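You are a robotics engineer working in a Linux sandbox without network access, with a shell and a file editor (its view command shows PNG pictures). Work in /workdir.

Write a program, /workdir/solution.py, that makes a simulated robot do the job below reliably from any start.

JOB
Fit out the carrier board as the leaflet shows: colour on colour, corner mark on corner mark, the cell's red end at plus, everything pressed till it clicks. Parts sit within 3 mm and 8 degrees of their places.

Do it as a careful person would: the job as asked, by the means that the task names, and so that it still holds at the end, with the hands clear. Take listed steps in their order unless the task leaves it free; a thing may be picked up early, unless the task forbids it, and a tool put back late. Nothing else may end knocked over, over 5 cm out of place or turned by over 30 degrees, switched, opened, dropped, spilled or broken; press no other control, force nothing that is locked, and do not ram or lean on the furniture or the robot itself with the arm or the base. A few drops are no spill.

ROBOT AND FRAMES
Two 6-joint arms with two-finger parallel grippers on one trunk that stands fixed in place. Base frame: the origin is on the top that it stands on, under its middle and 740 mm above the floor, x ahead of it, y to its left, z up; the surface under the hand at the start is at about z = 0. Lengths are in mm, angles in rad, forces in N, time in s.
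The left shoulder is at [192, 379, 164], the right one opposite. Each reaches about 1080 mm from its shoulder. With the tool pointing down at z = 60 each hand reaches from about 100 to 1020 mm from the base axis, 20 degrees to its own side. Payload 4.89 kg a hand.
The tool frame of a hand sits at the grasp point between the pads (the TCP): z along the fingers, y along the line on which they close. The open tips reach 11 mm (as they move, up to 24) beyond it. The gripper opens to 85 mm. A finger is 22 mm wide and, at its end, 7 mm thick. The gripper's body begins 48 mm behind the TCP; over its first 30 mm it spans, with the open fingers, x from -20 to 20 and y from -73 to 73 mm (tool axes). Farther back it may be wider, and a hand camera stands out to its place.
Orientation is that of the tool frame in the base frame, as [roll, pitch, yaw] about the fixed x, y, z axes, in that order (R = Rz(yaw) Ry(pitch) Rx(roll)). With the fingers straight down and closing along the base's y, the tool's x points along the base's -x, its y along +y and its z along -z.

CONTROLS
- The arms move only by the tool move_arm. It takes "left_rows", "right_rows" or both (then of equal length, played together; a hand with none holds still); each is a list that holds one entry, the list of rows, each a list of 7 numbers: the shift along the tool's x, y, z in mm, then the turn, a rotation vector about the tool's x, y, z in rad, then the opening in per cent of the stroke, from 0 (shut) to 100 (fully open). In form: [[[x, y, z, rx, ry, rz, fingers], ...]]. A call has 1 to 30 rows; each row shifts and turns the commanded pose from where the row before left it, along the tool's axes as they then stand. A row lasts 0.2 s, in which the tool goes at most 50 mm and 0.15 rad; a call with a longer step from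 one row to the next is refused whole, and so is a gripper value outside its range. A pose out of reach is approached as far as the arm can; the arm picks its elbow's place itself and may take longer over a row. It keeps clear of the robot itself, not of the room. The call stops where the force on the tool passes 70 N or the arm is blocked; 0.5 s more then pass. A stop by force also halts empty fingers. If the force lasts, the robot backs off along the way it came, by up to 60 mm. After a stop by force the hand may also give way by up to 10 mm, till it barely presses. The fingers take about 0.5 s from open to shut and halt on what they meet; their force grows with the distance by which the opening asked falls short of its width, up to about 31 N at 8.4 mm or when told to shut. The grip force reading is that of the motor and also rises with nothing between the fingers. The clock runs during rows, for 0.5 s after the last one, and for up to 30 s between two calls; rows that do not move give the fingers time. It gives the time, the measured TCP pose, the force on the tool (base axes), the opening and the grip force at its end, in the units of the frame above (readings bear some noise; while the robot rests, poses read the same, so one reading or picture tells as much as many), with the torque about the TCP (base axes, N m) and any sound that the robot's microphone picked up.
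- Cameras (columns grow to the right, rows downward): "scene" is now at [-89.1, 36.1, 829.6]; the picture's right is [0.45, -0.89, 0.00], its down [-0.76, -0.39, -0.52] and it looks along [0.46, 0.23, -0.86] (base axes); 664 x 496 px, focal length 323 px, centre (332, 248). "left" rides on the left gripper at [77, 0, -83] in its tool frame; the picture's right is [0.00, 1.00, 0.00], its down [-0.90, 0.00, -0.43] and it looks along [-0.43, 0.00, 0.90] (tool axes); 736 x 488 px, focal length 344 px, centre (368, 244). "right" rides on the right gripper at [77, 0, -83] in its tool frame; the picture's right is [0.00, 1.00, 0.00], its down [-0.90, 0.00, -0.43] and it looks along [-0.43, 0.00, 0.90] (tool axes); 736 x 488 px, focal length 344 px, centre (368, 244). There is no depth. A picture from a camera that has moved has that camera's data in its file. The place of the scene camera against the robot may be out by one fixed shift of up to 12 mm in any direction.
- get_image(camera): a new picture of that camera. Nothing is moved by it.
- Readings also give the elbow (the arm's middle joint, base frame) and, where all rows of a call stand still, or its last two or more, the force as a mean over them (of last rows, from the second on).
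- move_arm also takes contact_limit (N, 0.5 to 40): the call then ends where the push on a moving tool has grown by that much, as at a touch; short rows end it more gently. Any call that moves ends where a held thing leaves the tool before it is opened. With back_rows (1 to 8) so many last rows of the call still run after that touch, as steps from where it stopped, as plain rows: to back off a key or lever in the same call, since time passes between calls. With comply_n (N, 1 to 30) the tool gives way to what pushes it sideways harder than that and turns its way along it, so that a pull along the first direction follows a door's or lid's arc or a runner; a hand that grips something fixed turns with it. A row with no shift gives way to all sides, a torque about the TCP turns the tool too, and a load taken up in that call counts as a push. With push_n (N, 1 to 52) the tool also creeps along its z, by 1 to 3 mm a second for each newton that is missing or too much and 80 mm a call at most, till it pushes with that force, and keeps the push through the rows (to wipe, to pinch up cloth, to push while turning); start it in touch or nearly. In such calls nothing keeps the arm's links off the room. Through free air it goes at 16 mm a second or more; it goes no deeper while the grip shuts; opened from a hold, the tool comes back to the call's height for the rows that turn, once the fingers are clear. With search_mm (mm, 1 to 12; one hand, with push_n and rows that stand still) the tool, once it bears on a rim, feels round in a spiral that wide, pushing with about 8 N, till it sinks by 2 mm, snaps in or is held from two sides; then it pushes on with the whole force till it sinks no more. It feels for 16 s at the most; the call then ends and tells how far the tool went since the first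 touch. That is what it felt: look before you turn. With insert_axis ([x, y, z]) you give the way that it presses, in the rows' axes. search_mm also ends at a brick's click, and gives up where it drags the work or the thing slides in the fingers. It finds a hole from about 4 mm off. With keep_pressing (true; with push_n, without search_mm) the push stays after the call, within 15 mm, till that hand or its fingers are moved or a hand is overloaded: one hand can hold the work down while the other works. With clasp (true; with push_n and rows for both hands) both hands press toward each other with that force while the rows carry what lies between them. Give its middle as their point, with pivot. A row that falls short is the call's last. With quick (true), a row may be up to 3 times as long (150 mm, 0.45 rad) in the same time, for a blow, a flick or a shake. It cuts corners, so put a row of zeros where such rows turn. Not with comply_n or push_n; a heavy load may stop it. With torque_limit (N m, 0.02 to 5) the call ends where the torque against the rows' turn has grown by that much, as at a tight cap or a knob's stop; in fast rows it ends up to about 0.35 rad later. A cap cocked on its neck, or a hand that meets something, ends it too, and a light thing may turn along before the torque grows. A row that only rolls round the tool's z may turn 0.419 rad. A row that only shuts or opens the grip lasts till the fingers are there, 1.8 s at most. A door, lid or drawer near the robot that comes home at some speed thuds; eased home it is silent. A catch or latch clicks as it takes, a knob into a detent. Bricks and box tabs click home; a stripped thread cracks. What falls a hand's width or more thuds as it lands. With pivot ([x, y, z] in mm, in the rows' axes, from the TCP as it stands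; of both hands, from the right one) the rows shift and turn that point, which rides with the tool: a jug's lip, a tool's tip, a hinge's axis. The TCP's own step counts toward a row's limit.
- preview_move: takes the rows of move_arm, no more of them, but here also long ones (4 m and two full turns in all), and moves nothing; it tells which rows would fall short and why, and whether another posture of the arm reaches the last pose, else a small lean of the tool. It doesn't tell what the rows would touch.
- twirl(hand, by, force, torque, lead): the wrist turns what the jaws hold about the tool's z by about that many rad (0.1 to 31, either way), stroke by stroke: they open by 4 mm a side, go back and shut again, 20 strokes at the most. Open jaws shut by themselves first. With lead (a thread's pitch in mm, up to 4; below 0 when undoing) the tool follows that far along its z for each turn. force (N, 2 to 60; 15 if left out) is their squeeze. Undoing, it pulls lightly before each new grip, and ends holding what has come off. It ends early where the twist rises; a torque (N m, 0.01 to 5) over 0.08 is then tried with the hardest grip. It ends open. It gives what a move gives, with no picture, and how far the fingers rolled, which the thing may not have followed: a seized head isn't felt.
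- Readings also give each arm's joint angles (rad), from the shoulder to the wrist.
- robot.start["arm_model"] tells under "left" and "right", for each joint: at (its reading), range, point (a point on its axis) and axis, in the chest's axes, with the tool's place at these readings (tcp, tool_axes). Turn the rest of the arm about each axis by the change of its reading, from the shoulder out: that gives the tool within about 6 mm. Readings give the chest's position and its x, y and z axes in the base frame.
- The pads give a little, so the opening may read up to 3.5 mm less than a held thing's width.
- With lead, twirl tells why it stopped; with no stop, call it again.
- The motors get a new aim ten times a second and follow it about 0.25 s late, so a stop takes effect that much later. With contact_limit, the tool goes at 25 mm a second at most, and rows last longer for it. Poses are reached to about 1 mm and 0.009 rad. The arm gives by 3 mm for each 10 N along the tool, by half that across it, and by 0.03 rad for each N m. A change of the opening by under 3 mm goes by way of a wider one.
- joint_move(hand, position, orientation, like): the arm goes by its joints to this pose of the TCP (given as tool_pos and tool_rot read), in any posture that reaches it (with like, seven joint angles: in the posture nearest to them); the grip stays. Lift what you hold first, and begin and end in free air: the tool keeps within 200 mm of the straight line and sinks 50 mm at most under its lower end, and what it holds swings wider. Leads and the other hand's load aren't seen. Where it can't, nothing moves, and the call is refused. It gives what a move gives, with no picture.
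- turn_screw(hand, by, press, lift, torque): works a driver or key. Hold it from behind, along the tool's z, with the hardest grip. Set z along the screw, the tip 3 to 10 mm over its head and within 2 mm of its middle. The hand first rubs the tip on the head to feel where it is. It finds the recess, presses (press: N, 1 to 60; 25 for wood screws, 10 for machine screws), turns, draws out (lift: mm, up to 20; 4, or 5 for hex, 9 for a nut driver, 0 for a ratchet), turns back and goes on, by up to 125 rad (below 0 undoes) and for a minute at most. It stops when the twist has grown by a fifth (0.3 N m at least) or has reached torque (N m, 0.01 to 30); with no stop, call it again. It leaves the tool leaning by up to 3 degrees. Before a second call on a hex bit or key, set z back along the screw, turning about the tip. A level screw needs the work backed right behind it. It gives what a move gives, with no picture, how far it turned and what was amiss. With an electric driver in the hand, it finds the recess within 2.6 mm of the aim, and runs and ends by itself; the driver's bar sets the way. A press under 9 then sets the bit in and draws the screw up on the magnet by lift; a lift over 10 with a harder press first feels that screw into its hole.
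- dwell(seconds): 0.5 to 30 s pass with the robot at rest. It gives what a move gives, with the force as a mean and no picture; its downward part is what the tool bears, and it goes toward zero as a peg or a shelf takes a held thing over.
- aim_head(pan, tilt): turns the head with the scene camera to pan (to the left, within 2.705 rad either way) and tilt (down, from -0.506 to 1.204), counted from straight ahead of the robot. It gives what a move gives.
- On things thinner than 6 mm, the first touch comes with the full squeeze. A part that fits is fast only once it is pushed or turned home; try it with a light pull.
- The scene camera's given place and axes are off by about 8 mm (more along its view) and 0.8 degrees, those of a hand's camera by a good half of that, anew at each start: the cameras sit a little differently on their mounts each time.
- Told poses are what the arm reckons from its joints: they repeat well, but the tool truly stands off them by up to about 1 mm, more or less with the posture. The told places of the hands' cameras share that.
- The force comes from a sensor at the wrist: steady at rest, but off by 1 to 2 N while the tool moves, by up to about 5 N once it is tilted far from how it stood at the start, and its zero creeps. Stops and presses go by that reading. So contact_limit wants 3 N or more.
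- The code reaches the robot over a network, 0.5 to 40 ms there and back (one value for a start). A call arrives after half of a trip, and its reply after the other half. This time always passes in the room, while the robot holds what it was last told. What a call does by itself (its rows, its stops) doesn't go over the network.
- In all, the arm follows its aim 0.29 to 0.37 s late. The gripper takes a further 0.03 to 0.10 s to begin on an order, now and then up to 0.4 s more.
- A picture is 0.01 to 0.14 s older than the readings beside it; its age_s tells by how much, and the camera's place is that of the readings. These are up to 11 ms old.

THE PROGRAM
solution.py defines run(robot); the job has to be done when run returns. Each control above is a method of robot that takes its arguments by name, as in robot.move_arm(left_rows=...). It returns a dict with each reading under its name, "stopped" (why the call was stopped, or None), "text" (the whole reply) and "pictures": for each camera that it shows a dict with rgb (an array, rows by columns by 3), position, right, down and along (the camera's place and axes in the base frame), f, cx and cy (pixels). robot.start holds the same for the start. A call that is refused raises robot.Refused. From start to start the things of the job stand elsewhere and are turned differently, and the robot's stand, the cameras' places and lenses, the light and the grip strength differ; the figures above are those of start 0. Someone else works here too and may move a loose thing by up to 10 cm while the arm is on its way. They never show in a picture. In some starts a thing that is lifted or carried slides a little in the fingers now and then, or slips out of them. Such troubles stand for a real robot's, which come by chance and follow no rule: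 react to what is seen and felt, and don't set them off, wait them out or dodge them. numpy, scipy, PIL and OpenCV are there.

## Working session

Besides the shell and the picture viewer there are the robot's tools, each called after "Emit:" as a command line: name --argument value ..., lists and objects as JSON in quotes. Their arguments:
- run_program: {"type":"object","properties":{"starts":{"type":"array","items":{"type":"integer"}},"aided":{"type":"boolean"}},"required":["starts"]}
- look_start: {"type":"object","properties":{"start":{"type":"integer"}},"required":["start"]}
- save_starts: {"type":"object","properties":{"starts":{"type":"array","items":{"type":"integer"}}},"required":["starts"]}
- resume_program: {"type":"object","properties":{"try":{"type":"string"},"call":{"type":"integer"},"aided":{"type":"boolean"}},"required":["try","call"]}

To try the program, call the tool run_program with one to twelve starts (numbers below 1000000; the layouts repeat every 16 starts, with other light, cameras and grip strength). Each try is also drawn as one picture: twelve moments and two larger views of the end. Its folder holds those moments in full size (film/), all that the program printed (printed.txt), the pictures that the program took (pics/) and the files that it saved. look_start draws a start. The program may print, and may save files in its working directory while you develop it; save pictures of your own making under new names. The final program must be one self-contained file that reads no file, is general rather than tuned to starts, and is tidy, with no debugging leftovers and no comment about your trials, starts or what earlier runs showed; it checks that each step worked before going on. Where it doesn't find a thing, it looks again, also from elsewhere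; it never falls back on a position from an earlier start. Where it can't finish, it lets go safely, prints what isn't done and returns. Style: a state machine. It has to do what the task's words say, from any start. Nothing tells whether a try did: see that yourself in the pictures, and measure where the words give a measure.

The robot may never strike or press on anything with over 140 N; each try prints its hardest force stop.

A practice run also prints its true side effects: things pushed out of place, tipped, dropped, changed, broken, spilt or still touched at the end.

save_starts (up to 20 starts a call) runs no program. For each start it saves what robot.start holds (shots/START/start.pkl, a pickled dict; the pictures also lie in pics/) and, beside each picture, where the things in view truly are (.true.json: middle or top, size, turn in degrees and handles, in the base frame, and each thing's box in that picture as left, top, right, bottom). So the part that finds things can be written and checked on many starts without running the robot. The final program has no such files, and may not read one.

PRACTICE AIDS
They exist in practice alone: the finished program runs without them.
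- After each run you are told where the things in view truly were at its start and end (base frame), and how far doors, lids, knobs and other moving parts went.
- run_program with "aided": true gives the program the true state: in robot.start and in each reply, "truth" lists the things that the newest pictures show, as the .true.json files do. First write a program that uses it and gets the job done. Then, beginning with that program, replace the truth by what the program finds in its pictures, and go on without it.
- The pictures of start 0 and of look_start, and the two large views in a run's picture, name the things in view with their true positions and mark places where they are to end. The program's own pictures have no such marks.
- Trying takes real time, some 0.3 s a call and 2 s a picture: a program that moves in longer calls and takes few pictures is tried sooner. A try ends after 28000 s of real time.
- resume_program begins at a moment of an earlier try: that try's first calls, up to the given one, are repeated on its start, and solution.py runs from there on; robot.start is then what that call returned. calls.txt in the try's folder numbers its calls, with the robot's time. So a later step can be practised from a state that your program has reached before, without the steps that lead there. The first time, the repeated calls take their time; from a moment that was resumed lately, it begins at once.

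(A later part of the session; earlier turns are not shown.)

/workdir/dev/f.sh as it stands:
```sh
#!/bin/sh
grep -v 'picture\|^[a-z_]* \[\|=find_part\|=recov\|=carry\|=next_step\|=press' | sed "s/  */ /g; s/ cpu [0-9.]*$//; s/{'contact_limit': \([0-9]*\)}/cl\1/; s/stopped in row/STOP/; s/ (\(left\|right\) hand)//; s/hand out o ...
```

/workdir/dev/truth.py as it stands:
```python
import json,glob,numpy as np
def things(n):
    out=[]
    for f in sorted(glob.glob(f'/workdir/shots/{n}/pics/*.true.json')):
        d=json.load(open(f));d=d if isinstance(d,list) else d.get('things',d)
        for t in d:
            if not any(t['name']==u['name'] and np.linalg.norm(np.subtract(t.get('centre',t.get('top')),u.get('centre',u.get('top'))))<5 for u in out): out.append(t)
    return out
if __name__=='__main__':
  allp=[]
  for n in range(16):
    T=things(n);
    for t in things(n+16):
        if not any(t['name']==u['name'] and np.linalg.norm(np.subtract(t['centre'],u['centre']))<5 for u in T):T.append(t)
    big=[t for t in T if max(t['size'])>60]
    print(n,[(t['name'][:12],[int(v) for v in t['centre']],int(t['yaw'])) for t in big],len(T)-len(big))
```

```bash
cd /workdir; cat src/40_arms.py
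```

```text
# ---------------------------------------------------------------------------------------------
# The arms
# ---------------------------------------------------------------------------------------------

SHOULDER_HEIGHT, UPPER_ARM, FOREARM, WRIST_LINK, TOOL_LENGTH = 164.0, 425.0, 392.2, 100.0, 242.0
UPPER_ARM_SIDE, FOREARM_SIDE, TOOL_SIDE = 138.0, 7.0, 134.0     # inward from the plane through the base's axis
STROKE = 85.0
ROLL_LIMIT = 2.98
GIVE = 0.35             # of the arm, for each newton with which it presses
CAMERA_IN_TOOL = Pose(turn(Y * -0.445) @ np.column_stack([Y, -X, Z]), (77, 0, -83))
CLUTTER_TOP = 43.0      # nothing on the board or in the trays stands higher

# The robot is modelled as balls (x, y, z, radius); these are the head's mast.
MAST = np.array([[0, 0, 0, 64], [0, 0, 50, 62], [0, 0, 120, 55], [12, 0, 190, 55]]
                + [[35 - 0.26 * z, 0, z, 36] for z in range(240, 860, 40)], float)
# The robot itself keeps these balls, in the tool's frame, off its upper arm.
HAND_GUARD = np.array([[0, -40, -35, 67], [0, 40, -35, 67]], float)
DOWN = np.diag([1.0, -1.0, -1.0])


class Trouble(Exception):
    """A step did not go as planned."""


def ball_gap(a, b):
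    """The least gap between two sets of balls, each (..., count, 4)."""
    a, b = a[..., :, None, :], b[..., None, :, :]
    return (norm(a[..., :3] - b[..., :3]) - a[..., 3] - b[..., 3]).min((-1, -2))


def behind_balls(eye, points, balls):
    """Which points the balls hide from the eye."""
    sight, centres = points - eye, balls[:, :3] - eye
    along = np.clip(unit(sight) @ centres.T, 0, norm(sight)[..., None])
    nearest = dot(centres, centres) - 2 * along * (unit(sight) @ centres.T) + along ** 2
    return (nearest < balls[:, 3] ** 2).any(-1)


class Posture:
    """How an arm stands, elbow up, for a batch of TCP places and directions of the fingers."""

    def __init__(self, arm, places, directions):
        self.arm, self.places, self.directions = arm, places, directions
        self.wrist = places - TOOL_LENGTH * directions
        east, north, _ = (self.wrist - arm.shoulder).T
        radius = np.maximum(np.hypot(east, north), TOOL_SIDE + 1)
        self.heading = wrap(np.arctan2(north, east) + arm.sign * np.arcsin(TOOL_SIDE / radius))
        ahead = np.column_stack([np.cos(self.heading), np.sin(self.heading), 0 * radius])
        self.inward = arm.sign * np.cross(ahead, Z)
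        self.link = unit(arm.sign * np.cross(self.inward, directions))
        self.knuckle = self.wrist - WRIST_LINK * self.link - TOOL_SIDE * self.inward
        out, up = dot(self.knuckle - arm.shoulder, ahead), self.knuckle[:, 2] - SHOULDER_HEIGHT
        self.stretch = np.hypot(out, up)
        cosine = (UPPER_ARM ** 2 + self.stretch ** 2 - FOREARM ** 2) / (2 * UPPER_ARM * self.stretch)
        rake = np.arctan2(out, up) - np.arccos(np.clip(cosine, -1, 1))
        self.elbow = arm.shoulder + UPPER_ARM * (np.sin(rake)[:, None] * ahead + np.cos(rake)[:, None] * Z)
        self.valid = ((radius > 165) & (abs(self.heading) < 2.9) & (self.stretch > 156) & (self.stretch < 808)
                      & (rake > -1.5) & (abs(dot(self.inward, directions)) < 0.9))

    def rolls(self, rotations):
        """The last joint's angles for these orientations of the tool."""
        x = rotations[:, :, 0]
        return np.arctan2(dot(x, np.cross(self.link, self.directions)), -dot(x, self.link))

    def rotations(self, rolls):
        x = np.sin(rolls)[:, None] * np.cross(self.link, self.directions) - np.cos(rolls)[:, None] * self.link
        return np.stack([x, np.cross(self.directions, x), self.directions], -1)

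    def links(self):
        """Balls round the shoulder and upper arm, and round the rest of the arm down to the wrist."""
        def chain(a, a_side, b, b_side, count, radius):
            share = np.linspace(0, 1, count)[:, None]
            centres = (a + a_side * self.inward)[:, None] * (1 - share) + (b + b_side * self.inward)[:, None] * share
            return np.concatenate([centres, np.full((*centres.shape[:2], 1), radius)], -1)

        shoulder, elbow, knuckle, wrist = self.arm.shoulder, self.elbow, self.knuckle, self.wrist
        upper = [chain(shoulder, 0, shoulder, 150, 4, 72), chain(shoulder, UPPER_ARM_SIDE, elbow, UPPER_ARM_SIDE, 9, 56)]
        lower = [chain(elbow, 150, elbow, 0, 3, 72), chain(elbow, FOREARM_SIDE, knuckle, FOREARM_SIDE, 8, 50),
                 chain(knuckle, 0, knuckle, TOOL_SIDE, 3, 56), chain(wrist, 0, wrist + 90 * self.directions, 0, 3, 54)]
        return np.concatenate(upper, 1), np.concatenate(lower, 1)


class Arm:
    """One arm with its hand and camera."""

    def __init__(self, robot, side):
        self.robot, self.side, self.reading = robot, side, robot.start
        self.sign = 1 if side == 'left' else -1
        self.shoulder = np.append(robot.start['arm_model'][side]['point'][0][:2], SHOULDER_HEIGHT)
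        self.pedestal = np.array([[*self.shoulder[:2], z, 82] for z in (0, 55, 110, 165)])
        self.lens = Lens()
        self.opening = STROKE           # the opening asked for
        self.load = np.zeros((0, 3))    # corners of the held part, in the tool's frame
        self.aim = self.pose.p          # where the TCP has been told to be; it follows that in steps of 1 mm
        self.clicked = False

    @property
    def pose(self):
        angles = self.reading[self.side + '_tool_rot']
        return Pose(Rotation.from_euler('xyz', angles).as_matrix(), self.reading[self.side + '_tool_pos'])

    @property
    def force(self):
        return np.array(self.reading[self.side + '_force'])

    @property
    def width(self):
        return self.reading[self.side + '_grip_width']

    def posture(self, poses):
        return Posture(self, np.array([pose.p for pose in poses]), np.array([pose.R[:, 2] for pose in poses]))

    def rolls(self, poses):
        return self.posture(poses).rolls(np.array([pose.R for pose in poses]))

    def hand_balls(self, poses, opening=None):
        """Balls round the gripper's body, the camera, the fingers and the held part, for each pose."""
        opening = max(self.opening, self.width) if opening is None else opening
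        tip, half = finger_reach(min(opening, STROKE)), opening / 2
        balls = [(0, 0, -120, 46), (0, 0, -85, 44), (82, 0, -94, 34), (55, 0, -130, 25)]
        for side in (-1, 1):
            balls += [(0, side * 48, -62, 30), (0, side * (half + 20), tip - 60, 28),
                      (0, side * (half + 7), tip - 35, 16), (0, side * (half + 6), tip - 14, 15)]
        balls = np.array(balls + [(*corner, 0) for corner in self.load], float)
        return np.array([np.column_stack([pose(balls[:, :3]), balls[:, 3]]) for pose in poses])

    def balls(self, poses):
        return np.concatenate([*self.posture(poses).links(), self.hand_balls(poses)], 1)

    @property
    def body(self):
        return self.balls([self.pose])[0]

    def line(self, start, end, pace):
        """Poses along a straight move, at most pace mm apart, that do not roll the wrist through its stop."""
        rolls, lean = self.rolls([start, end]), rotvec(swing(start.R[:, 2], end.R[:, 2]))
        swept = np.ptp(rolls) + norm(lean) + 1.5 * np.ptp(self.posture([start, end]).heading)
        count = int(max(norm(end.p - start.p) / pace, swept / 0.135)) + 1
        share = np.arange(1, count + 1)[:, None] / count
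        posture = Posture(self, start.p + share * (end.p - start.p), turn(share * lean) @ start.R[:, 2])
        return list(map(Pose, posture.rotations(rolls[0] + share[:, 0] * (rolls[1] - rolls[0])), posture.places))

    def rows(self, poses):
        """The rows of move_arm that lead from the present pose through the given ones."""
        rows, before = [], Pose(self.pose.R, self.aim)
        for pose in poses:
            spin = rotvec(before.R.T @ pose.R)
            count = int(norm(spin) / 0.149) + 1
            for k in range(count):
                shift = (pose.p - before.p) / count @ before.R @ turn(spin * k / count)
                rows.append([*map(float, shift), *map(float, spin / count), float(self.opening / STROKE * 100)])
            before = pose
        return rows

    def can_follow(self, poses):
        """Whether the robot, by its own account, gets through these poses."""
        rows, before = [], self.pose
        for pose in poses[::-1][::len(poses) // 30 + 1][::-1]:
            step = before.inverse @ pose
            rows.append([*map(float, step.p), *map(float, rotvec(step.R)), float(self.opening / STROKE * 100)])
            before = pose
        return 'fall short' not in self.robot.preview_move(**{self.side + '_rows': [rows]})['text']

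    def follow(self, poses, rest=0, **options):
        """Move through poses, then rest for some rows. Gives why the move was stopped, or None."""
        rows, stopped = self.rows(poses + poses[-1:] * rest), None
        while rows and not stopped:
            self.reading, rows = self.robot.move_arm(**{self.side + '_rows': [rows[:30]]}, **options), rows[30:]
            self.clicked |= 'snap' in self.reading['text']
            stopped = self.reading['stopped'] or ('out of reach' if 'out of reach' in self.reading['text'] else None)
        off = self.pose.p - poses[-1].p
        self.aim = poses[-1].p + off * (1 if stopped or norm(off) > 1.3 else 0.35)
        return stopped

    def slide(self, goal, pace, **options):
        stopped = self.follow(self.line(self.pose, goal, pace), **options)
        if stopped and 'left the tool' in stopped and not len(self.load):   # the fingers came off what they pressed
            stopped = self.follow(self.line(self.pose, goal, pace), **options)
        return stopped

    def grip(self, opening):
        self.opening = float(np.clip(opening, 0, STROKE))
        self.follow([Pose(self.pose.R, self.aim)], rest=2)

    def press(self, force, **options):
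        """Bear straight down with a force; then ease off, giving way sideways as the arm unbends."""
        for push, manner in ((force, options), (2, {'comply_n': 1.5})):
            self.follow([Pose(self.pose.R, self.aim)], rest=5, push_n=float(push),
                        insert_axis=list(map(float, -self.pose.R[2])), **manner)
        self.aim = self.pose.p - Z * GIVE * max(0, self.force[2])


class Workspace:
    """Both arms and what they have to keep clear of."""

    def __init__(self, robot):
        self.robot = robot
        self.arms = [Arm(robot, 'left'), Arm(robot, 'right')]
        self.furniture = self.berth = None

    def furnish(self, leaflet, berth):
        """Place the leaflet and the wall, and say how wide a berth to give them."""
        self.furniture, self.berth = Solid([prism.placed(leaflet) for prism in (EASEL, *WALLS)]), berth

    def other(self, arm):
        return self.arms[arm is self.arms[0]]

    def clearance(self, arm, poses, deck=CLUTTER_TOP, opening=None):
        """Room to spare at each pose, the other arm's moving links aside; below zero where it cannot be."""
        posture = arm.posture(poses)
        (upper, lower), hand = posture.links(), arm.hand_balls(poses, opening)
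        moving = np.concatenate([upper[:, 4:], lower, hand], 1)
        guard = np.array([np.column_stack([pose(HAND_GUARD[:, :3]), HAND_GUARD[:, 3]]) for pose in poses])
        room = np.min([(self.furniture.distance(moving[..., :3]) - moving[..., 3]).min(1) - self.berth,
                       ball_gap(moving, np.vstack([MAST, self.other(arm).pedestal])) - 8,
                       ball_gap(hand, arm.pedestal) - 8, ball_gap(hand, upper) - 10,
                       ball_gap(guard, upper[:, 4:]), ball_gap(guard, upper[:, :4]) + 28,
                       ball_gap(lower[:, -3:], upper) - 35, ball_gap(hand, lower[:, :11])], 0)
        free = posture.valid & (abs(arm.rolls(poses)) < ROLL_LIMIT) & ((hand[..., 2] - hand[..., 3]).min(1) > deck)
        return np.where(free & ((lower[..., 2] - lower[..., 3]).min(1) > CLUTTER_TOP), room, -np.inf)

    def routes(self, arm, goal, pace, obstacle=None):
        """Clear paths to a pose: the straight one, then detours that have room, the shorter ones first."""
        start = arm.pose
        hands = arm.hand_balls([start, goal])
        shortfall = np.maximum(0, CLUTTER_TOP + 2 - (hands[..., 2] - hands[..., 3]).min(1))
        first, last = start.shifted(Z * shortfall[0]), goal.shifted(Z * shortfall[1])

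        def room(poses):
            spare = self.clearance(arm, poses)
            return spare if obstacle is None else np.minimum(spare, ball_gap(arm.balls(poses), obstacle) - 15)

        at_ends = np.nan_to_num(room([first, last]), neginf=0)
        for corners in self.detours(arm, first, last):
            path = [pose for a, b in itertools.pairwise([first, *corners, last]) for pose in arm.line(a, b, pace)]
            leeway = np.minimum(*(spare - 4 + 0.08 * norm(np.array([pose.p for pose in path]) - end.p)
                                  for spare, end in zip(at_ends, (first, last))))
            if (room(path) >= np.minimum(leeway, 10)).all():
                yield ((arm.line(start, first, pace) if shortfall[0] else []) + path
                       + (arm.line(last, goal, pace) if shortfall[1] else []))

    @staticmethod
    def detours(arm, first, last):
        """Lists of poses to go by, the shorter ways first. At a corner the wrist makes its whole turn."""
        yield []
        span = np.array([-400, -250, -130, -50, 0, 50, 130, 250, 400])
        spots = np.vstack([(grid(span, span, rise) + hub).reshape(-1, 3) for rise in (0, 40, 150, 320)
                           for hub in (first.p, (first.p + last.p) / 2, last.p)])
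        length = norm(spots - first.p) + norm(spots - last.p) + (4 if len(arm.load) else 0.2) * spots[:, 2]
        directions, rolls = np.array([first.R[:, 2], last.R[:, 2]]), arm.rolls([first, last])
        for spot in spots[np.argsort(length)]:
            posture = Posture(arm, np.array([spot, spot]), directions)
            if posture.valid.all():
                yield [Pose(rotation, spot) for rotation in posture.rotations(rolls)]

    def park(self, arm, keep_off, pace=45):
        """Swing an arm outward, to where it is well clear of the given balls. Gives whether it got there."""
        headings = arm.sign * np.arange(-1.6, 2.7, 0.2)
        places = np.array([arm.shoulder + (radius * np.cos(heading), radius * np.sin(heading), rise)
                           for heading in headings for radius in (340, 480) for rise in (60, 220)])
        posture = Posture(arm, places, np.tile(-Z, (len(places), 1)))
        poses = list(map(Pose, posture.rotations(np.full(len(places), np.clip(arm.rolls([arm.pose]), -2, 2))), places))
        gap = np.array([ball_gap(balls, keep_off) for balls in arm.balls(poses)])
        cost = abs(arm.sign * posture.heading - 1.2) - np.minimum(gap, 80) / 40 + places[:, 2] / 1000
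        usable = (gap > 20) & (self.clearance(arm, poses) > 15)
        for index in [index for index in np.argsort(cost) if usable[index]][:6]:
            paths = itertools.islice(self.routes(arm, poses[index], pace, self.other(arm).body), 0, 40, 4)
            path = next(filter(arm.can_follow, paths), None)
            if path and not arm.follow(path):
                return True
        return False

    def make_way(self, arm, poses, sight=None):
        """Get the other arm clear of this one at all these poses, and of its line of sight. Gives whether it is."""
        swept = arm.balls(poses[::-2]).reshape(-1, 4)
        if sight is not None:
            beam = np.linspace(poses[-1](CAMERA_IN_TOOL.p), sight, 10)
            swept = np.vstack([swept, np.column_stack([beam, np.zeros(10)])])
        return ball_gap(swept, self.other(arm).body) >= 18 or self.park(self.other(arm), swept)

    def travel(self, arm, goal, pace=45, sight=None, may_yield=True):
        """Bring a hand to a pose through free air. Gives why it was stopped, or None."""
        for path in itertools.islice(self.routes(arm, goal, pace), 0, 48, 4):
            if not self.make_way(arm, path, sight):
                if may_yield and self.park(arm, self.other(arm).body, pace):    # it had the other one shut in
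                    return self.travel(arm, goal, pace, sight, may_yield=False)
                break
            if arm.can_follow(path):
                return arm.follow(path, rest=2)
        raise Trouble(f'the {arm.side} arm finds no clear way')

    def viewpoints(self, arm, target, distance, spots):
        """Tool poses that show the target at one of these spots of the hand's picture, and a cost for each."""
        outward = unit((target - arm.shoulder) * (1, 1, 0))
        in_tool = CAMERA_IN_TOOL(unit(np.column_stack([spots, np.ones(len(spots))])) * distance)
        rotations = [swing(-Z, unit(lean * outward - Z)) @ turn(Z * step * PI / 8) @ DOWN
                     for lean in (0, -0.35, 0.35, 0.8) for step in range(16)]
        poses = [Pose(rotation, target - rotation @ offset) for rotation in rotations for offset in in_tool]
        room = self.clearance(arm, poses)
        cost = 0.25 * abs(arm.rolls(poses) - arm.rolls([arm.pose])) + np.maximum(0, 30 - room) / 20
        fixed = np.vstack([MAST] + [each.pedestal for each in self.arms])
        options = []
        for pose, spare, price, links in zip(poses, room, cost, np.concatenate(arm.posture(poses).links(), 1)):
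            beam = np.linspace(target + Z * 10, pose(CAMERA_IN_TOOL.p), 8)[1:]
            if (spare > 6 and ball_gap(np.column_stack([beam, np.zeros(7)]), np.vstack([fixed, links])) > 15
                    and self.furniture.distance(beam).min() > 5):
                options.append((price + 3 * norm(pose.R[:2, 2]) + norm(pose.p - arm.pose.p) / 1000, pose))
        return options

    def view(self, picture, lens, arm=None):
        """A picture as a View that knows what the robot hides in it."""
        view = View(picture, lens)
        height, width = view.hidden.shape
        eye = view.camera.p
        ground = view.ground(grid(np.arange(1.5, width, 4), np.arange(1.5, height, 4))[..., :2], 0)
        balls = [MAST] + [each.pedestal for each in self.arms]
        balls += [np.concatenate(each.posture([each.pose]).links(), 1)[0] if each is arm else each.body
                  for each in self.arms]
        balls = np.vstack(balls) * (1, 1, 1, 0.92)
        hidden = behind_balls(eye, ground, balls[norm(balls[:, :3] - eye) > balls[:, 3] + (0 if arm else 150)])
        if arm:
            opening = round(arm.width)
            hidden |= hand_shape(opening, opening).cast(arm.pose.local(eye), arm.pose.local(ground))[1] != BACKGROUND
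        view.hidden = cv2.resize(hidden.astype(np.uint8), (width, height), interpolation=cv2.INTER_NEAREST)
        return view

    def look(self, arm):
        return self.view(self.robot.get_image(camera=arm.side)['pictures'][arm.side], arm.lens, arm)

    def look_from(self, arm, options, target):
        """Take a picture from the cheapest of the viewpoints that the arm gets to."""
        for _, pose in sorted(options, key=lambda option: option[0])[:30:6]:
            try:
                if not self.travel(arm, pose, sight=target):
                    return self.look(arm)
            except Trouble:
                continue
        raise Trouble(f'the {arm.side} camera finds no place to look from')
```

```bash
cd /workdir; ls runs | tail -12; cat dev/step.sh; cat dev/debug_tail.py; ls runs/031_start74; wc -l runs/031_start74/*.txt
```

```text
029_start77
029_start78
029_start79
030_start67
031_start65
031_start67
031_start68
031_start69
031_start71
031_start72
031_start73
031_start74
#!/bin/sh
# step.sh RUN START STEPINDEX
awk -v k=$3 '/^next_step/{n++} n==k+1' /workdir/runs/$1_start$2/log.txt | /workdir/dev/f.sh ${4:-150}


# ======== development wrapper (not part of the final program) ========
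import pickle as _pk, sys as _sys, time as _time, traceback as _tb
_LOG = open('log.txt', 'w')
_S = dict(t=0.0, n=0, truth={}, state='', job=None, last=[])
_NAMES = {'blue disp':'display','black pro':'processor','teal radi':'radio','red pulse':'pulse sensor','purple mo':'motion sensor','grey buzz':'buzzer','orange vi':'motor','yellow cl':'clock','white cha':'charger','green ter':'terminal block','knurled s':'knob','green but':'green cap','blue butt':'blue cap','yellow bu':'yellow cap','red butto':'red cap','blue lith':'cell'}
np.set_printoptions(precision=1, suppress=True, linewidth=200)
def _log(*a):
    _LOG.write(' '.join(str(x) for x in a) + '\n'); _LOG.flush()
_print = print
def print(*a):
    _log('PRINT', *a)
    _S['p'] = _S.get('p', 0) + 1
    if not str(a[0]).startswith('Not done') and _S['p'] < 9: _print(f"[{_S['n']}]", *[str(x)[:110] for x in a])
def _fmt(v):
    if isinstance(v, Pose): return f'<{v.p} y{np.degrees(v.yaw):.1f} t{np.degrees(v.tilt):.1f}>'
    if isinstance(v, (float, np.floating)): return f'{v:.2f}'
    if isinstance(v, Sighting): return f'{v.kind.name}:{v.score:.2f}{_fmt(v.pose)}'
    return str(v)
def _err(kind, pose):
    c = pose(kind.shape.centre)
    ts = [t for t in _S['last'] if _NAMES.get(t['name'][:9]) == kind.name]
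    if not ts: return 'truth?'
    t = min(ts, key=lambda t: norm(c - t['centre']))
    low = pose(kind.shape.points)[:, 2].min()
    return f"ERR {np.append((c - t['centre'])[:2], low - t['foot_top_z'][0])} yaw {np.degrees(wrap(pose.yaw - np.radians(t['yaw']))) if kind.shape.axis is not Z else 0:.1f} tt {t['tilt']}"
class _Proxy:
    def __init__(s, r): s.r = r; s.start = r.start; s.Refused = r.Refused
    def __getattr__(s, name):
        def call(**kw):
            d = getattr(s.r, name)(**kw); _S['n'] += 1; _S['t'] = d.get('t', _S['t'])
            if name == 'move_arm':
                side = 'left' if 'left_rows' in kw else 'right'; rows = kw[side + '_rows'][0]
                odd = [l.replace('the force on the tool changed by as much as was asked', 'touch').split('; the commanded')[0][:170] for l in d['text'].split('\n') if not l.startswith(('left_', 'right_', 'chest', 'head', 't:', 'left joints', 'right joints', 'stops so far'))]
                _log(f"   {_S['n']} {side[0]} n{len(rows)}", np.array(d[side + '_tool_pos']), 'F', np.array(d[side + '_force']), f"w{d[side + '_grip_width']:.1f}/{rows[-1][6] * .85:.1f} g{d[side + '_grip_force']:.0f}", {k: v for k, v in kw.items() if 'rows' not in k and 'axis' not in k} or '', *odd)
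            elif name == 'preview_move' and 'fall short' in d['text']: _log(f"   {_S['n']} PREVIEW", d['text'][d['text'].find('('):][:100])
            elif name == 'get_image':
                _S['last'] = d.get('truth') or []; _log(f"   {_S['n']} picture {kw['camera']}")
            return d
        return call
_view = Workspace.view
def _logview(self, picture, lens, arm=None):
    v = _view(self, picture, lens, arm); j = _S['job']
    _pk.dump(dict(picture={**picture, 'rgb': cv2.imencode('.jpg', picture['rgb'], [cv2.IMWRITE_JPEG_QUALITY, 98, cv2.IMWRITE_JPEG_SAMPLING_FACTOR, cv2.IMWRITE_JPEG_SAMPLING_FACTOR_444])[1]}, side=arm.side if arm else 'scene', hidden=v.hidden[::4, ::4].copy(), truth=_S['last'], state=_S['state'],
                  step=STEPS.index(j.step) if j.step else None, fitted=[STEPS.index(s) for s in j.table.fitted], tool=arm and (arm.pose.R, arm.pose.p), width=arm and arm.width, held=j.held and (j.held.R, j.held.p),
                  board=j.table.board and (j.table.board.R, j.table.board.p)), open(f"v{_S['n']:04d}.pkl", 'wb'))
    return v
Workspace.view = _logview
def _save(j):
    P = lambda p: p and (p.R, p.p)
    _pk.dump(dict(lens={a.side: (a.lens.mount.R, a.lens.mount.p, a.lens.balance) for a in j.workspace.arms}, leaflet=P(j.table.leaflet), board=P(j.table.board), trays=[P(t) for t in j.table.trays]), open('world.pkl', 'wb'))
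def _wrap(name):
    f = getattr(Job, name)
    def g(self):
        _S['state'] = name; t0 = _time.process_time(); loc = {}
        _log(f"{name} [{self.kind.name if self.kind else ''}] t={_S['t']}")
        def tracer(frame, event, arg):
            if frame.f_code is not f.__code__: return None
            frame.f_trace_lines = False
            def ret(frame, event, arg):
                if event == 'return': loc.update(frame.f_locals)
                return ret
            _sys.settrace(lambda *a: None)
            return ret
        _sys.settrace(tracer)
        try: return f(self)
        finally:
            _sys.settrace(None)
            out = [f'{k}={_fmt(loc[k])}' for k in ('score', 'pose', 'rise', 'short', 'slid', 'within') if k in loc]
            if name in ('pick', 'align', 'check_seat') and 'part' in loc: out += [_fmt(loc['part']), _err(self.kind, loc['part'])]
            if name == 'align' and self.held: out += ['moved', self.held(self.kind.shape.centre) - self.plan.grasp.hand.inverse(self.kind.shape.centre), np.degrees(rotvec(self.held.R @ self.plan.grasp.hand.R)), 'home', _fmt(self.home)]
            if name == 'inspect': out += [_fmt(self.sighting), _err(self.kind, self.sighting.pose), 'REJ' * (not loc.get('found') and self.sighting.score > SURE), 'near', [f'{s.kind.name}:{s.score:.2f}' for s in self.table.sightings if s is not self.sighting and norm(s.centre - self.sighting.centre) < 80]]
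            if name == 'choose_grasp' and self.plan: p = self.plan; out += [p.arm.side, 'direct' if p.direct else 'ROUND', f'cost {p.cost:.1f} w{p.grasp.width} open {p.opening} lean {np.degrees(p.grasp.lean):.0f}', p.grasp.hand.inverse(Z * self.kind.hold) - Z * finger_reach(p.grasp.width), _fmt(p.goal)]
            if name == 'find_bore': out += ['flipped' if self.sighting.pose is not loc.get('part') else 'kept']
            if name == 'learn_cameras': out += [_fmt(self.table.board)] + [(a.lens.mount.p, rotvec(a.lens.mount.R) * 1000, a.lens.balance * 100) for a in self.workspace.arms]
            if name == 'map_table': out += [_fmt(self.table.leaflet), *map(_fmt, self.table.trays)] + ['\n      ' + _fmt(s) for s in sorted(self.table.sightings, key=lambda s: -s.score)[:30]]
            if name in ('learn_cameras', 'map_table'): _save(self)
            _log(f' ={name}', *out, f'cpu {_time.process_time() - t0:.1f}')
    g.__name__ = name
    setattr(Job, name, g)
for _n, _f in list(vars(Job).items()):
    if callable(_f) and _f.__code__.co_argcount == 1 and _n not in ('run', 'holding', 'further_views', 'listen_anew', 'clicked'): _wrap(_n)
#HOOK
def run(robot):
    t0 = _time.time()
    _S['job'] = job = Job(_Proxy(robot))
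    try: job.run()
    except Exception: _log(_tb.format_exc()); _print(_tb.format_exc()[-700:])
    _print('fitted', len(job.table.fitted), 'calls', _S['n'], 'sim', _S['t'], 'real', round(_time.time() - t0), 'cpu', round(_time.process_time()))
calls.txt
film
film.png
log.txt
pics
printed.txt
solution.py
v0000.pkl
v0003.pkl
v0008.pkl
v0016.pkl
v0019.pkl
v0022.pkl
v0026.pkl
v0032.pkl
v0035.pkl
v0038.pkl
v0041.pkl
v0046.pkl
v0049.pkl
v0052.pkl
v0055.pkl
v0058.pkl
v0061.pkl
v0064.pkl
v0071.pkl
v0077.pkl
v0085.pkl
v0088.pkl
v0091.pkl
v0094.pkl
v0103.pkl
v0109.pkl
v0118.pkl
v0121.pkl
v0124.pkl
v0127.pkl
v0134.pkl
v0140.pkl
v0149.pkl
v0156.pkl
v0159.pkl
v0162.pkl
v0169.pkl
v0175.pkl
v0183.pkl
v0188.pkl
v0196.pkl
v0200.pkl
v0205.pkl
v0209.pkl
v0212.pkl
v0216.pkl
v0219.pkl
v0222.pkl
v0225.pkl
v0228.pkl
v0231.pkl
v0234.pkl
v0239.pkl
v0245.pkl
v0250.pkl
v0256.pkl
v0259.pkl
v0263.pkl
v0267.pkl
v0270.pkl
v0276.pkl
v0279.pkl
v0284.pkl
v0289.pkl
v0295.pkl
v0298.pkl
v0305.pkl
v0308.pkl
v0311.pkl
v0314.pkl
v0317.pkl
v0321.pkl
v0324.pkl
v0330.pkl
v0333.pkl
v0336.pkl
v0339.pkl
v0342.pkl
v0346.pkl
v0350.pkl
v0355.pkl
v0358.pkl
v0362.pkl
v0365.pkl
v0368.pkl
v0371.pkl
v0374.pkl
v0377.pkl
v0380.pkl
v0383.pkl
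v0387.pkl
v0390.pkl
v0396.pkl
v0402.pkl
v0407.pkl
v0413.pkl
v0417.pkl
v0423.pkl
v0426.pkl
v0430.pkl
v0433.pkl
v0436.pkl
v0440.pkl
v0445.pkl
v0448.pkl
v0451.pkl
v0454.pkl
v0457.pkl
v0460.pkl
v0463.pkl
v0466.pkl
v0469.pkl
v0473.pkl
v0477.pkl
v0480.pkl
v0484.pkl
v0487.pkl
v0490.pkl
v0493.pkl
v0497.pkl
v0500.pkl
v0503.pkl
v0506.pkl
v0509.pkl
v0512.pkl
v0515.pkl
v0519.pkl
v0522.pkl
v0525.pkl
v0528.pkl
v0533.pkl
v0536.pkl
v0539.pkl
v0542.pkl
v0545.pkl
v0548.pkl
v0551.pkl
v0554.pkl
v0557.pkl
v0560.pkl
v0563.pkl
v0566.pkl
v0569.pkl
v0572.pkl
v0575.pkl
v0578.pkl
v0581.pkl
v0584.pkl
v0587.pkl
v0590.pkl
v0593.pkl
v0596.pkl
v0599.pkl
v0602.pkl
v0605.pkl
v0608.pkl
v0611.pkl
v0614.pkl
v0617.pkl
v0620.pkl
v0623.pkl
v0626.pkl
v0629.pkl
v0632.pkl
v0635.pkl
v0638.pkl
v0642.pkl
v0645.pkl
v0649.pkl
v0652.pkl
v0655.pkl
v0658.pkl
v0662.pkl
v0665.pkl
v0668.pkl
v0675.pkl
v0681.pkl
v0689.pkl
v0694.pkl
v0697.pkl
v0700.pkl
v0708.pkl
v0714.pkl
v0722.pkl
v0725.pkl
v0728.pkl
v0731.pkl
v0734.pkl
v0737.pkl
v0740.pkl
v0743.pkl
v0746.pkl
v0749.pkl
v0757.pkl
v0763.pkl
v0771.pkl
v0774.pkl
v0777.pkl
v0780.pkl
v0787.pkl
v0793.pkl
v0801.pkl
v0806.pkl
v0809.pkl
v0812.pkl
v0819.pkl
v0825.pkl
v0833.pkl
v0836.pkl
v0839.pkl
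v0842.pkl
v0849.pkl
v0855.pkl
v0863.pkl
v0866.pkl
v0869.pkl
v0875.pkl
v0882.pkl
v0891.pkl
v0894.pkl
v0897.pkl
v0903.pkl
v0910.pkl
v0919.pkl
v0923.pkl
v0926.pkl
v0929.pkl
v0938.pkl
v0947.pkl
v0950.pkl
v0953.pkl
v0956.pkl
v0963.pkl
v0972.pkl
v0976.pkl
v0979.pkl
v0997.pkl
v1000.pkl
v1016.pkl
v1019.pkl
v1037.pkl
v1040.pkl
v1043.pkl
v1048.pkl
v1051.pkl
v10628.pkl
v1069.pkl
v1072.pkl
v10847.pkl
v10874.pkl
v10877.pkl
v10880.pkl
v1094.pkl
v1097.pkl
v1101.pkl
v1106.pkl
v1109.pkl
v1131.pkl
v1134.pkl
v11375.pkl
v1152.pkl
v1155.pkl
v1176.pkl
v1183.pkl
v1186.pkl
v1189.pkl
v1194.pkl
v1197.pkl
v1200.pkl
v1203.pkl
v12105.pkl
v12108.pkl
v12178.pkl
v1230.pkl
v1236.pkl
v12362.pkl
v12385.pkl
v1239.pkl
v1242.pkl
v12439.pkl
v12839.pkl
v12966.pkl
v13243.pkl
v13407.pkl
v13557.pkl
v13560.pkl
v13563.pkl
v13646.pkl
v13649.pkl
v13652.pkl
v13655.pkl
v14006.pkl
v14015.pkl
v14019.pkl
v14025.pkl
v14030.pkl
v14033.pkl
v14037.pkl
v14041.pkl
v14044.pkl
v14047.pkl
v14053.pkl
v14060.pkl
v14069.pkl
v14072.pkl
v14075.pkl
v14078.pkl
v14085.pkl
v14091.pkl
v14099.pkl
v2490.pkl
v2543.pkl
v2723.pkl
v2928.pkl
v3050.pkl
v3783.pkl
v4702.pkl
v4706.pkl
v4972.pkl
v5097.pkl
v5106.pkl
v5224.pkl
v5371.pkl
v5710.pkl
v6335.pkl
v6626.pkl
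v6693.pkl
v6926.pkl
v7389.pkl
v7392.pkl
v7456.pkl
v7459.pkl
v7462.pkl
v7641.pkl
v7807.pkl
v7895.pkl
v8123.pkl
v8156.pkl
v8217.pkl
v8253.pkl
v8256.pkl
v8259.pkl
v8262.pkl
v8643.pkl
v9117.pkl
v9344.pkl
v9360.pkl
v9864.pkl
v9968.pkl
world.pkl
  14103 runs/031_start74/calls.txt
  13358 runs/031_start74/log.txt
      9 runs/031_start74/printed.txt
  27470 total
```

```bash
cd /workdir; cat dev/p74.py; cat dev/tumbleplan.py | head -60
```

```text
from tumbleplan import *
from truth import things
for n in (10,26,58,74):
    s=pickle.load(open(f'/workdir/shots/{n}/start.pkl','rb')); print(n,[s['arm_model'][k]['point'][0][:2] for k in ('left','right')],[(t['name'][:9],t['centre'],t['yaw']) for t in things(n) if t['name'][:9] in ('purple mo','yellow bu')])
ws,T,P=world('031_start74',74)
k=MOTION; s=Sighting(k,Pose.flat(243.6,329.6,4,np.radians(-95.6)),1); T.sightings=[s]
here=T.surroundings(s.centre,apart=[s])
for g in grasps(k,True)[:60:2]:
    tool=s.pose@g.hand
    print(f'c{g.cost:.1f} w{g.width} l{np.degrees(g.lean):.0f}',(g.hand.inverse(Z*k.hold)-Z*finger_reach(g.width)).round(1),'fit',[round(float(finger_room(here,tool,g.width,g.width+2*gap)),1) for gap in (4,1.5)],'arm',[ws.clearance(a,[tool,tool.shifted(Z*50)],-9,g.width+8).round(0) for a in ws.arms])
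from lib import *
import types
from scipy.spatial import ConvexHull
def stable(k):
    P=np.vstack([np.vstack([p.top,p.bottom]) for p in k.shape.prisms if norm(p.top[0]-p.bottom[0])>.2])
    if k.shape.axis is Z: return [np.eye(3),turn(X*PI/2),DOWN]
    if k.shape.axis is X: return [np.eye(3)]
    vol=[(ConvexHull(np.vstack([p.top,p.bottom])).volume,np.vstack([p.top,p.bottom]).mean(0)) for p in k.shape.prisms]; c=sum(v*m for v,m in vol)/sum(v for v,m in vol)
    H=ConvexHull(P); out=[]
    for e in H.equations:
        q=c-(e[:3]@c+e[3])*e[:3]
        if (H.equations[:,:3]@q+H.equations[:,3]).max()<1e-6 and all(e[:3]@n<.9 for n in out): out.append(e[:3])
    return [swing(n,-Z) for n in out]
def world(run,lay):
    r=Run(run); ws=Workspace(types.SimpleNamespace(start=pickle.load(open(f'/workdir/shots/{lay}/start.pkl','rb')))); ws.furnish(r.leaflet,4)
    T=Table(); T.leaflet,T.board,T.trays=r.leaflet,r.board,r.trays; return ws,T,Planner(ws,T)
def show(p,k):
    if not p: return 'NONE'
    t=p.pick@p.grasp.hand
    return f"{'D' if p.direct else ''}{np.degrees(p.goal.tilt):.0f}(w{p.grasp.width} a{180-np.degrees(t.tilt):.0f} b{bite(k.shape,p.grasp.hand,finger_reach(p.grasp.width))[2]:.1f})"
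if __name__=='__main__':
    ws,T,P=world('026_start201',9)
    for k in KINDS[:12]+KINDS[-1:]:
        step=next(s for s in STEPS if s[0] is k); o=[]
        for R in stable(k):
            if R[2,2]>.99: continue
            R=turn(Z*.7)@R; s=Sighting(k,Pose(R,(380,-160,4-(k.shape.points@R[2]).min())),1); T.sightings=[s]
            t0=time.time(); p=P.direct(s,step,ws.arms[1]) or P.roundabout(s); o.append(f'{np.degrees(s.pose.tilt):.0f}>{show(p,k)} {time.time()-t0:.0f}s')
        print(k.name,*o,sep=' | ',flush=True)
```

```bash
cd /workdir; awk -v k=16 '/^next_step/{n++} n==k+1' runs/031_start74/log.txt | grep -v PREVIEW | cut -c1-170 | head -50; echo; awk -v k=16 '/^next_step/{n++} n==k+1' runs/031_start74/log.txt | grep PREVIEW | cut -c1-150 | awk '{$1="";print}' | sed 's/[0-9.]\+/N/g' | sort | uniq -c | sort -rn | head
```

```text
next_step [yellow cap] t=2772.3
 =next_step cpu 0.0
find_part [red cap] t=2772.3
 =find_part cpu 0.0
inspect [red cap] t=2772.3
   2015 r n30 [ 173.1 -471.8   58.7] F [-1.   0.7  1. ] w21.6/22.0 g0  right hand out of reach, approached as far as the arm can: row 1 (row 1: the arm would meet the rob
   2040 r n30 [ 173.1 -471.8   58.7] F [-0.9  0.8  1. ] w21.6/22.0 g0  right hand out of reach, approached as far as the arm can: row 1 (row 1: the arm would meet the rob
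   2079 r n30 [ 173.1 -471.8   58.7] F [-0.9  0.4  1.1] w21.6/22.0 g0  right hand out of reach, approached as far as the arm can: row 1 (row 1: the arm would meet the rob
   2101 l n1 [297.1 664.  224.3] F [-0.6  0.6 -0.5] w21.9/22.0 g0 
   2140 r n30 [ 173.1 -471.8   58.7] F [-0.9  0.7  0.9] w21.6/22.0 g0  right hand out of reach, approached as far as the arm can: row 1 (row 1: the arm would meet the rob
   2169 r n30 [ 173.1 -471.8   58.7] F [-0.7  0.6  0.9] w21.6/22.0 g0  right hand out of reach, approached as far as the arm can: row 1 (row 1: the arm would meet the rob
   2181 r n30 [ 173.1 -471.8   58.7] F [-1.1  0.7  0.5] w21.6/22.0 g0  right hand out of reach, approached as far as the arm can: row 1 (row 1: the arm would meet the rob
   2193 r n30 [ 173.1 -471.8   58.7] F [-0.6  0.8  0.5] w21.6/22.0 g0  right hand out of reach, approached as far as the arm can: row 1 (row 1: the arm would meet the rob
   2197 r n30 [ 173.1 -471.8   58.7] F [-0.7  0.7  0.5] w21.6/22.0 g0  right hand out of reach, approached as far as the arm can: row 1 (row 1: the arm would meet the rob
   2199 l n1 [297.1 663.9 224.2] F [-0.8  0.9  0.2] w21.9/22.0 g0 
   2208 r n30 [ 173.1 -471.8   58.7] F [-0.8  0.8  0.9] w21.6/22.0 g0  right hand out of reach, approached as far as the arm can: row 1 (row 1: the arm would meet the rob
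   2220 r n30 [ 173.1 -471.8   58.7] F [-0.7  0.9  0.4] w21.6/22.0 g0  right hand out of reach, approached as far as the arm can: row 1 (row 1: the arm would meet the rob
   2232 r n30 [ 173.1 -471.8   58.7] F [-0.5  0.9  0.6] w21.6/22.0 g0  right hand out of reach, approached as far as the arm can: row 1 (row 1: the arm would meet the rob
   2236 r n30 [ 173.1 -471.8   58.7] F [-0.5  0.9  1. ] w21.6/22.0 g0  right hand out of reach, approached as far as the arm can: row 1 (row 1: the arm would meet the rob
   2244 r n30 [ 173.1 -471.8   58.7] F [-0.7  1.   0.8] w21.6/22.0 g0  right hand out of reach, approached as far as the arm can: row 1 (row 1: the arm would meet the rob
   2251 r n30 [ 173.1 -471.8   58.7] F [-0.6  0.7  0.9] w21.6/22.0 g0  right hand out of reach, approached as far as the arm can: row 1 (row 1: the arm would meet the rob
   2255 r n30 [ 173.1 -471.8   58.7] F [-0.6  0.8  0.6] w21.6/22.0 g0  right hand out of reach, approached as far as the arm can: row 1 (row 1: the arm would meet the rob
   2259 r n30 [ 173.1 -471.8   58.7] F [-0.7  0.8  1. ] w21.6/22.0 g0  right hand out of reach, approached as far as the arm can: row 1 (row 1: the arm would meet the rob
   2264 r n30 [ 173.1 -471.8   58.7] F [-0.4  0.9  0.6] w21.6/22.0 g0  right hand out of reach, approached as far as the arm can: row 1 (row 1: the arm would meet the rob
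   2273 r n30 [ 173.1 -471.8   58.7] F [-0.7  0.8  1. ] w21.6/22.0 g0  right hand out of reach, approached as far as the arm can: row 1 (row 1: the arm would meet the rob
   2275 l n1 [296.5 663.7 223.7] F [-0.4  0.5  0.1] w21.9/22.0 g0 
   2283 r n30 [ 173.1 -471.8   58.7] F [-0.6  0.6  0.9] w21.6/22.0 g0  right hand out of reach, approached as far as the arm can: row 1 (row 1: the arm would meet the rob
   2290 r n30 [ 173.1 -471.8   58.7] F [-0.7  0.4  0.8] w21.6/22.0 g0  right hand out of reach, approached as far as the arm can: row 1 (row 1: the arm would meet the rob
   2294 r n30 [ 173.1 -471.8   58.7] F [-0.8  0.8  0.8] w21.6/22.0 g0  right hand out of reach, approached as far as the arm can: row 1 (row 1: the arm would meet the rob
   2298 r n30 [ 173.1 -471.8   58.7] F [-0.9  0.6  0.7] w21.6/22.0 g0  right hand out of reach, approached as far as the arm can: row 1 (row 1: the arm would meet the rob
   2303 r n30 [ 173.1 -471.8   58.7] F [-0.9  0.8  0.6] w21.6/22.0 g0  right hand out of reach, approached as far as the arm can: row 1 (row 1: the arm would meet the rob
   2312 r n30 [ 173.1 -471.8   58.7] F [-0.8  0.7  0.8] w21.6/22.0 g0  right hand out of reach, approached as far as the arm can: row 1 (row 1: the arm would meet the rob
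   2331 r n30 [ 173.1 -471.8   58.7] F [-0.9  0.5  0.7] w21.6/22.0 g0  right hand out of reach, approached as far as the arm can: row 1 (row 1: the arm would meet the rob
   2342 r n30 [ 173.1 -471.8   58.7] F [-1.1  0.7  0.6] w21.6/22.0 g0  right hand out of reach, approached as far as the arm can: row 1 (row 1: the arm would meet the rob
   2350 r n30 [ 173.1 -471.8   58.7] F [-1.   0.8  0.7] w21.6/22.0 g0  right hand out of reach, approached as far as the arm can: row 1 (row 1: the arm would meet the rob
   2352 r n30 [ 173.1 -471.8   58.7] F [-0.9  0.6  0.5] w21.6/22.0 g0  right hand out of reach, approached as far as the arm can: row 1 (row 1: the arm would meet the rob
   2356 r n30 [ 173.1 -471.8   58.7] F [-0.8  0.5  0.3] w21.6/22.0 g0  right hand out of reach, approached as far as the arm can: row 1 (row 1: the arm would meet the rob
   2358 l n1 [296.8 663.8 223.9] F [-0.7  0.3 -0.3] w21.9/22.0 g0 
   2377 r n30 [ 173.1 -471.8   58.7] F [-0.9  1.1  0.4] w21.6/22.0 g0  right hand out of reach, approached as far as the arm can: row 1 (row 1: the arm would meet the rob
   2388 r n30 [ 173.1 -471.8   58.7] F [-0.8  1.1  0.8] w21.6/22.0 g0  right hand out of reach, approached as far as the arm can: row 1 (row 1: the arm would meet the rob
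   2396 r n30 [ 173.1 -471.8   58.7] F [-0.9  1.1  0.9] w21.6/22.0 g0  right hand out of reach, approached as far as the arm can: row 1 (row 1: the arm would meet the rob
   2398 r n30 [ 173.1 -471.8   58.7] F [-0.8  1.2  0.8] w21.6/22.0 g0  right hand out of reach, approached as far as the arm can: row 1 (row 1: the arm would meet the rob
   2402 r n30 [ 173.1 -471.8   58.7] F [-0.5  1.1  0.9] w21.6/22.0 g0  right hand out of reach, approached as far as the arm can: row 1 (row 1: the arm would meet the rob
   2411 r n30 [ 173.1 -471.8   58.7] F [-0.9  1.3  0.7] w21.6/22.0 g0  right hand out of reach, approached as far as the arm can: row 1 (row 1: the arm would meet the rob
   2413 r n30 [ 173.1 -471.8   58.7] F [-0.6  1.1  1. ] w21.6/22.0 g0  right hand out of reach, approached as far as the arm can: row 1 (row 1: the arm would meet the rob
   2431 r n30 [ 173.1 -471.8   58.7] F [-1.   0.9  0.6] w21.6/22.0 g0  right hand out of reach, approached as far as the arm can: row 1 (row 1: the arm would meet the rob
   2433 r n30 [ 173.1 -471.8   58.7] F [-1.   0.9  0.6] w21.6/22.0 g0  right hand out of reach, approached as far as the arm can: row 1 (row 1: the arm would meet the rob
   2445 l n1 [296.8 663.7 223.8] F [-1.   0.6 -0.2] w21.9/22.0 g0 
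   2454 r n30 [ 173.1 -471.8   58.7] F [-0.9  1.   0.8] w21.6/22.0 g0  right hand out of reach, approached as far as the arm can: row 1 (row 1: the arm would meet the rob
   2456 r n30 [ 173.1 -471.8   58.7] F [-0.9  1.   0.7] w21.6/22.0 g0  right hand out of reach, approached as far as the arm can: row 1 (row 1: the arm would meet the rob

   8871  PREVIEW (row N: the arm would meet the robot's body; short by N mm and N rad; another posture of the ar
    215  PREVIEW (row N: the arm would meet the robot's body; short by N mm and N rad; another posture of the
    117  PREVIEW (row N: the arm would meet the robot's body; short by N mm and N rad; another posture of the a
```

```bash
cd /workdir; grep -n "^next_step" runs/031_start74/log.txt | cut -c1-80; cat runs/031_start74/printed.txt | cut -c1-200
```

```text
75:next_step [] t=141.2
121:next_step [display] t=212.4
169:next_step [processor] t=262.0
216:next_step [radio] t=307.1
265:next_step [pulse sensor] t=366.7
931:next_step [motion sensor] t=1697.1
977:next_step [buzzer] t=1737.4
1025:next_step [motor] t=1792.8
1098:next_step [clock] t=1882.0
1144:next_step [charger] t=1928.4
1191:next_step [terminal block] t=1980.1
1237:next_step [terminal block] t=2019.6
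1277:next_step [knob] t=2072.1
1317:next_step [knob] t=2126.2
1357:next_step [green cap] t=2174.0
1395:next_step [blue cap] t=2211.5
2423:next_step [yellow cap] t=2772.3
13305:next_step [red cap] t=5750.1
13351:next_step [cell] t=5793.4
[196] choose_grasp: the fingers cannot get at the motion sensor
[205] choose_grasp: the fingers cannot get at the motion sensor
[212] choose_grasp: the fingers cannot get at the motion sensor
[289] choose_grasp: the fingers cannot get at the motion sensor
[440] inspect: neither camera finds a place to look from
[632] The whole table has been searched for the motion sensor.
[638] choose_grasp: the fingers cannot get at the motion sensor
[645] choose_grasp: the fingers cannot get at the motion sensor
fitted 16 calls 14103 sim 5805.6 real 7300 cpu 2327
```

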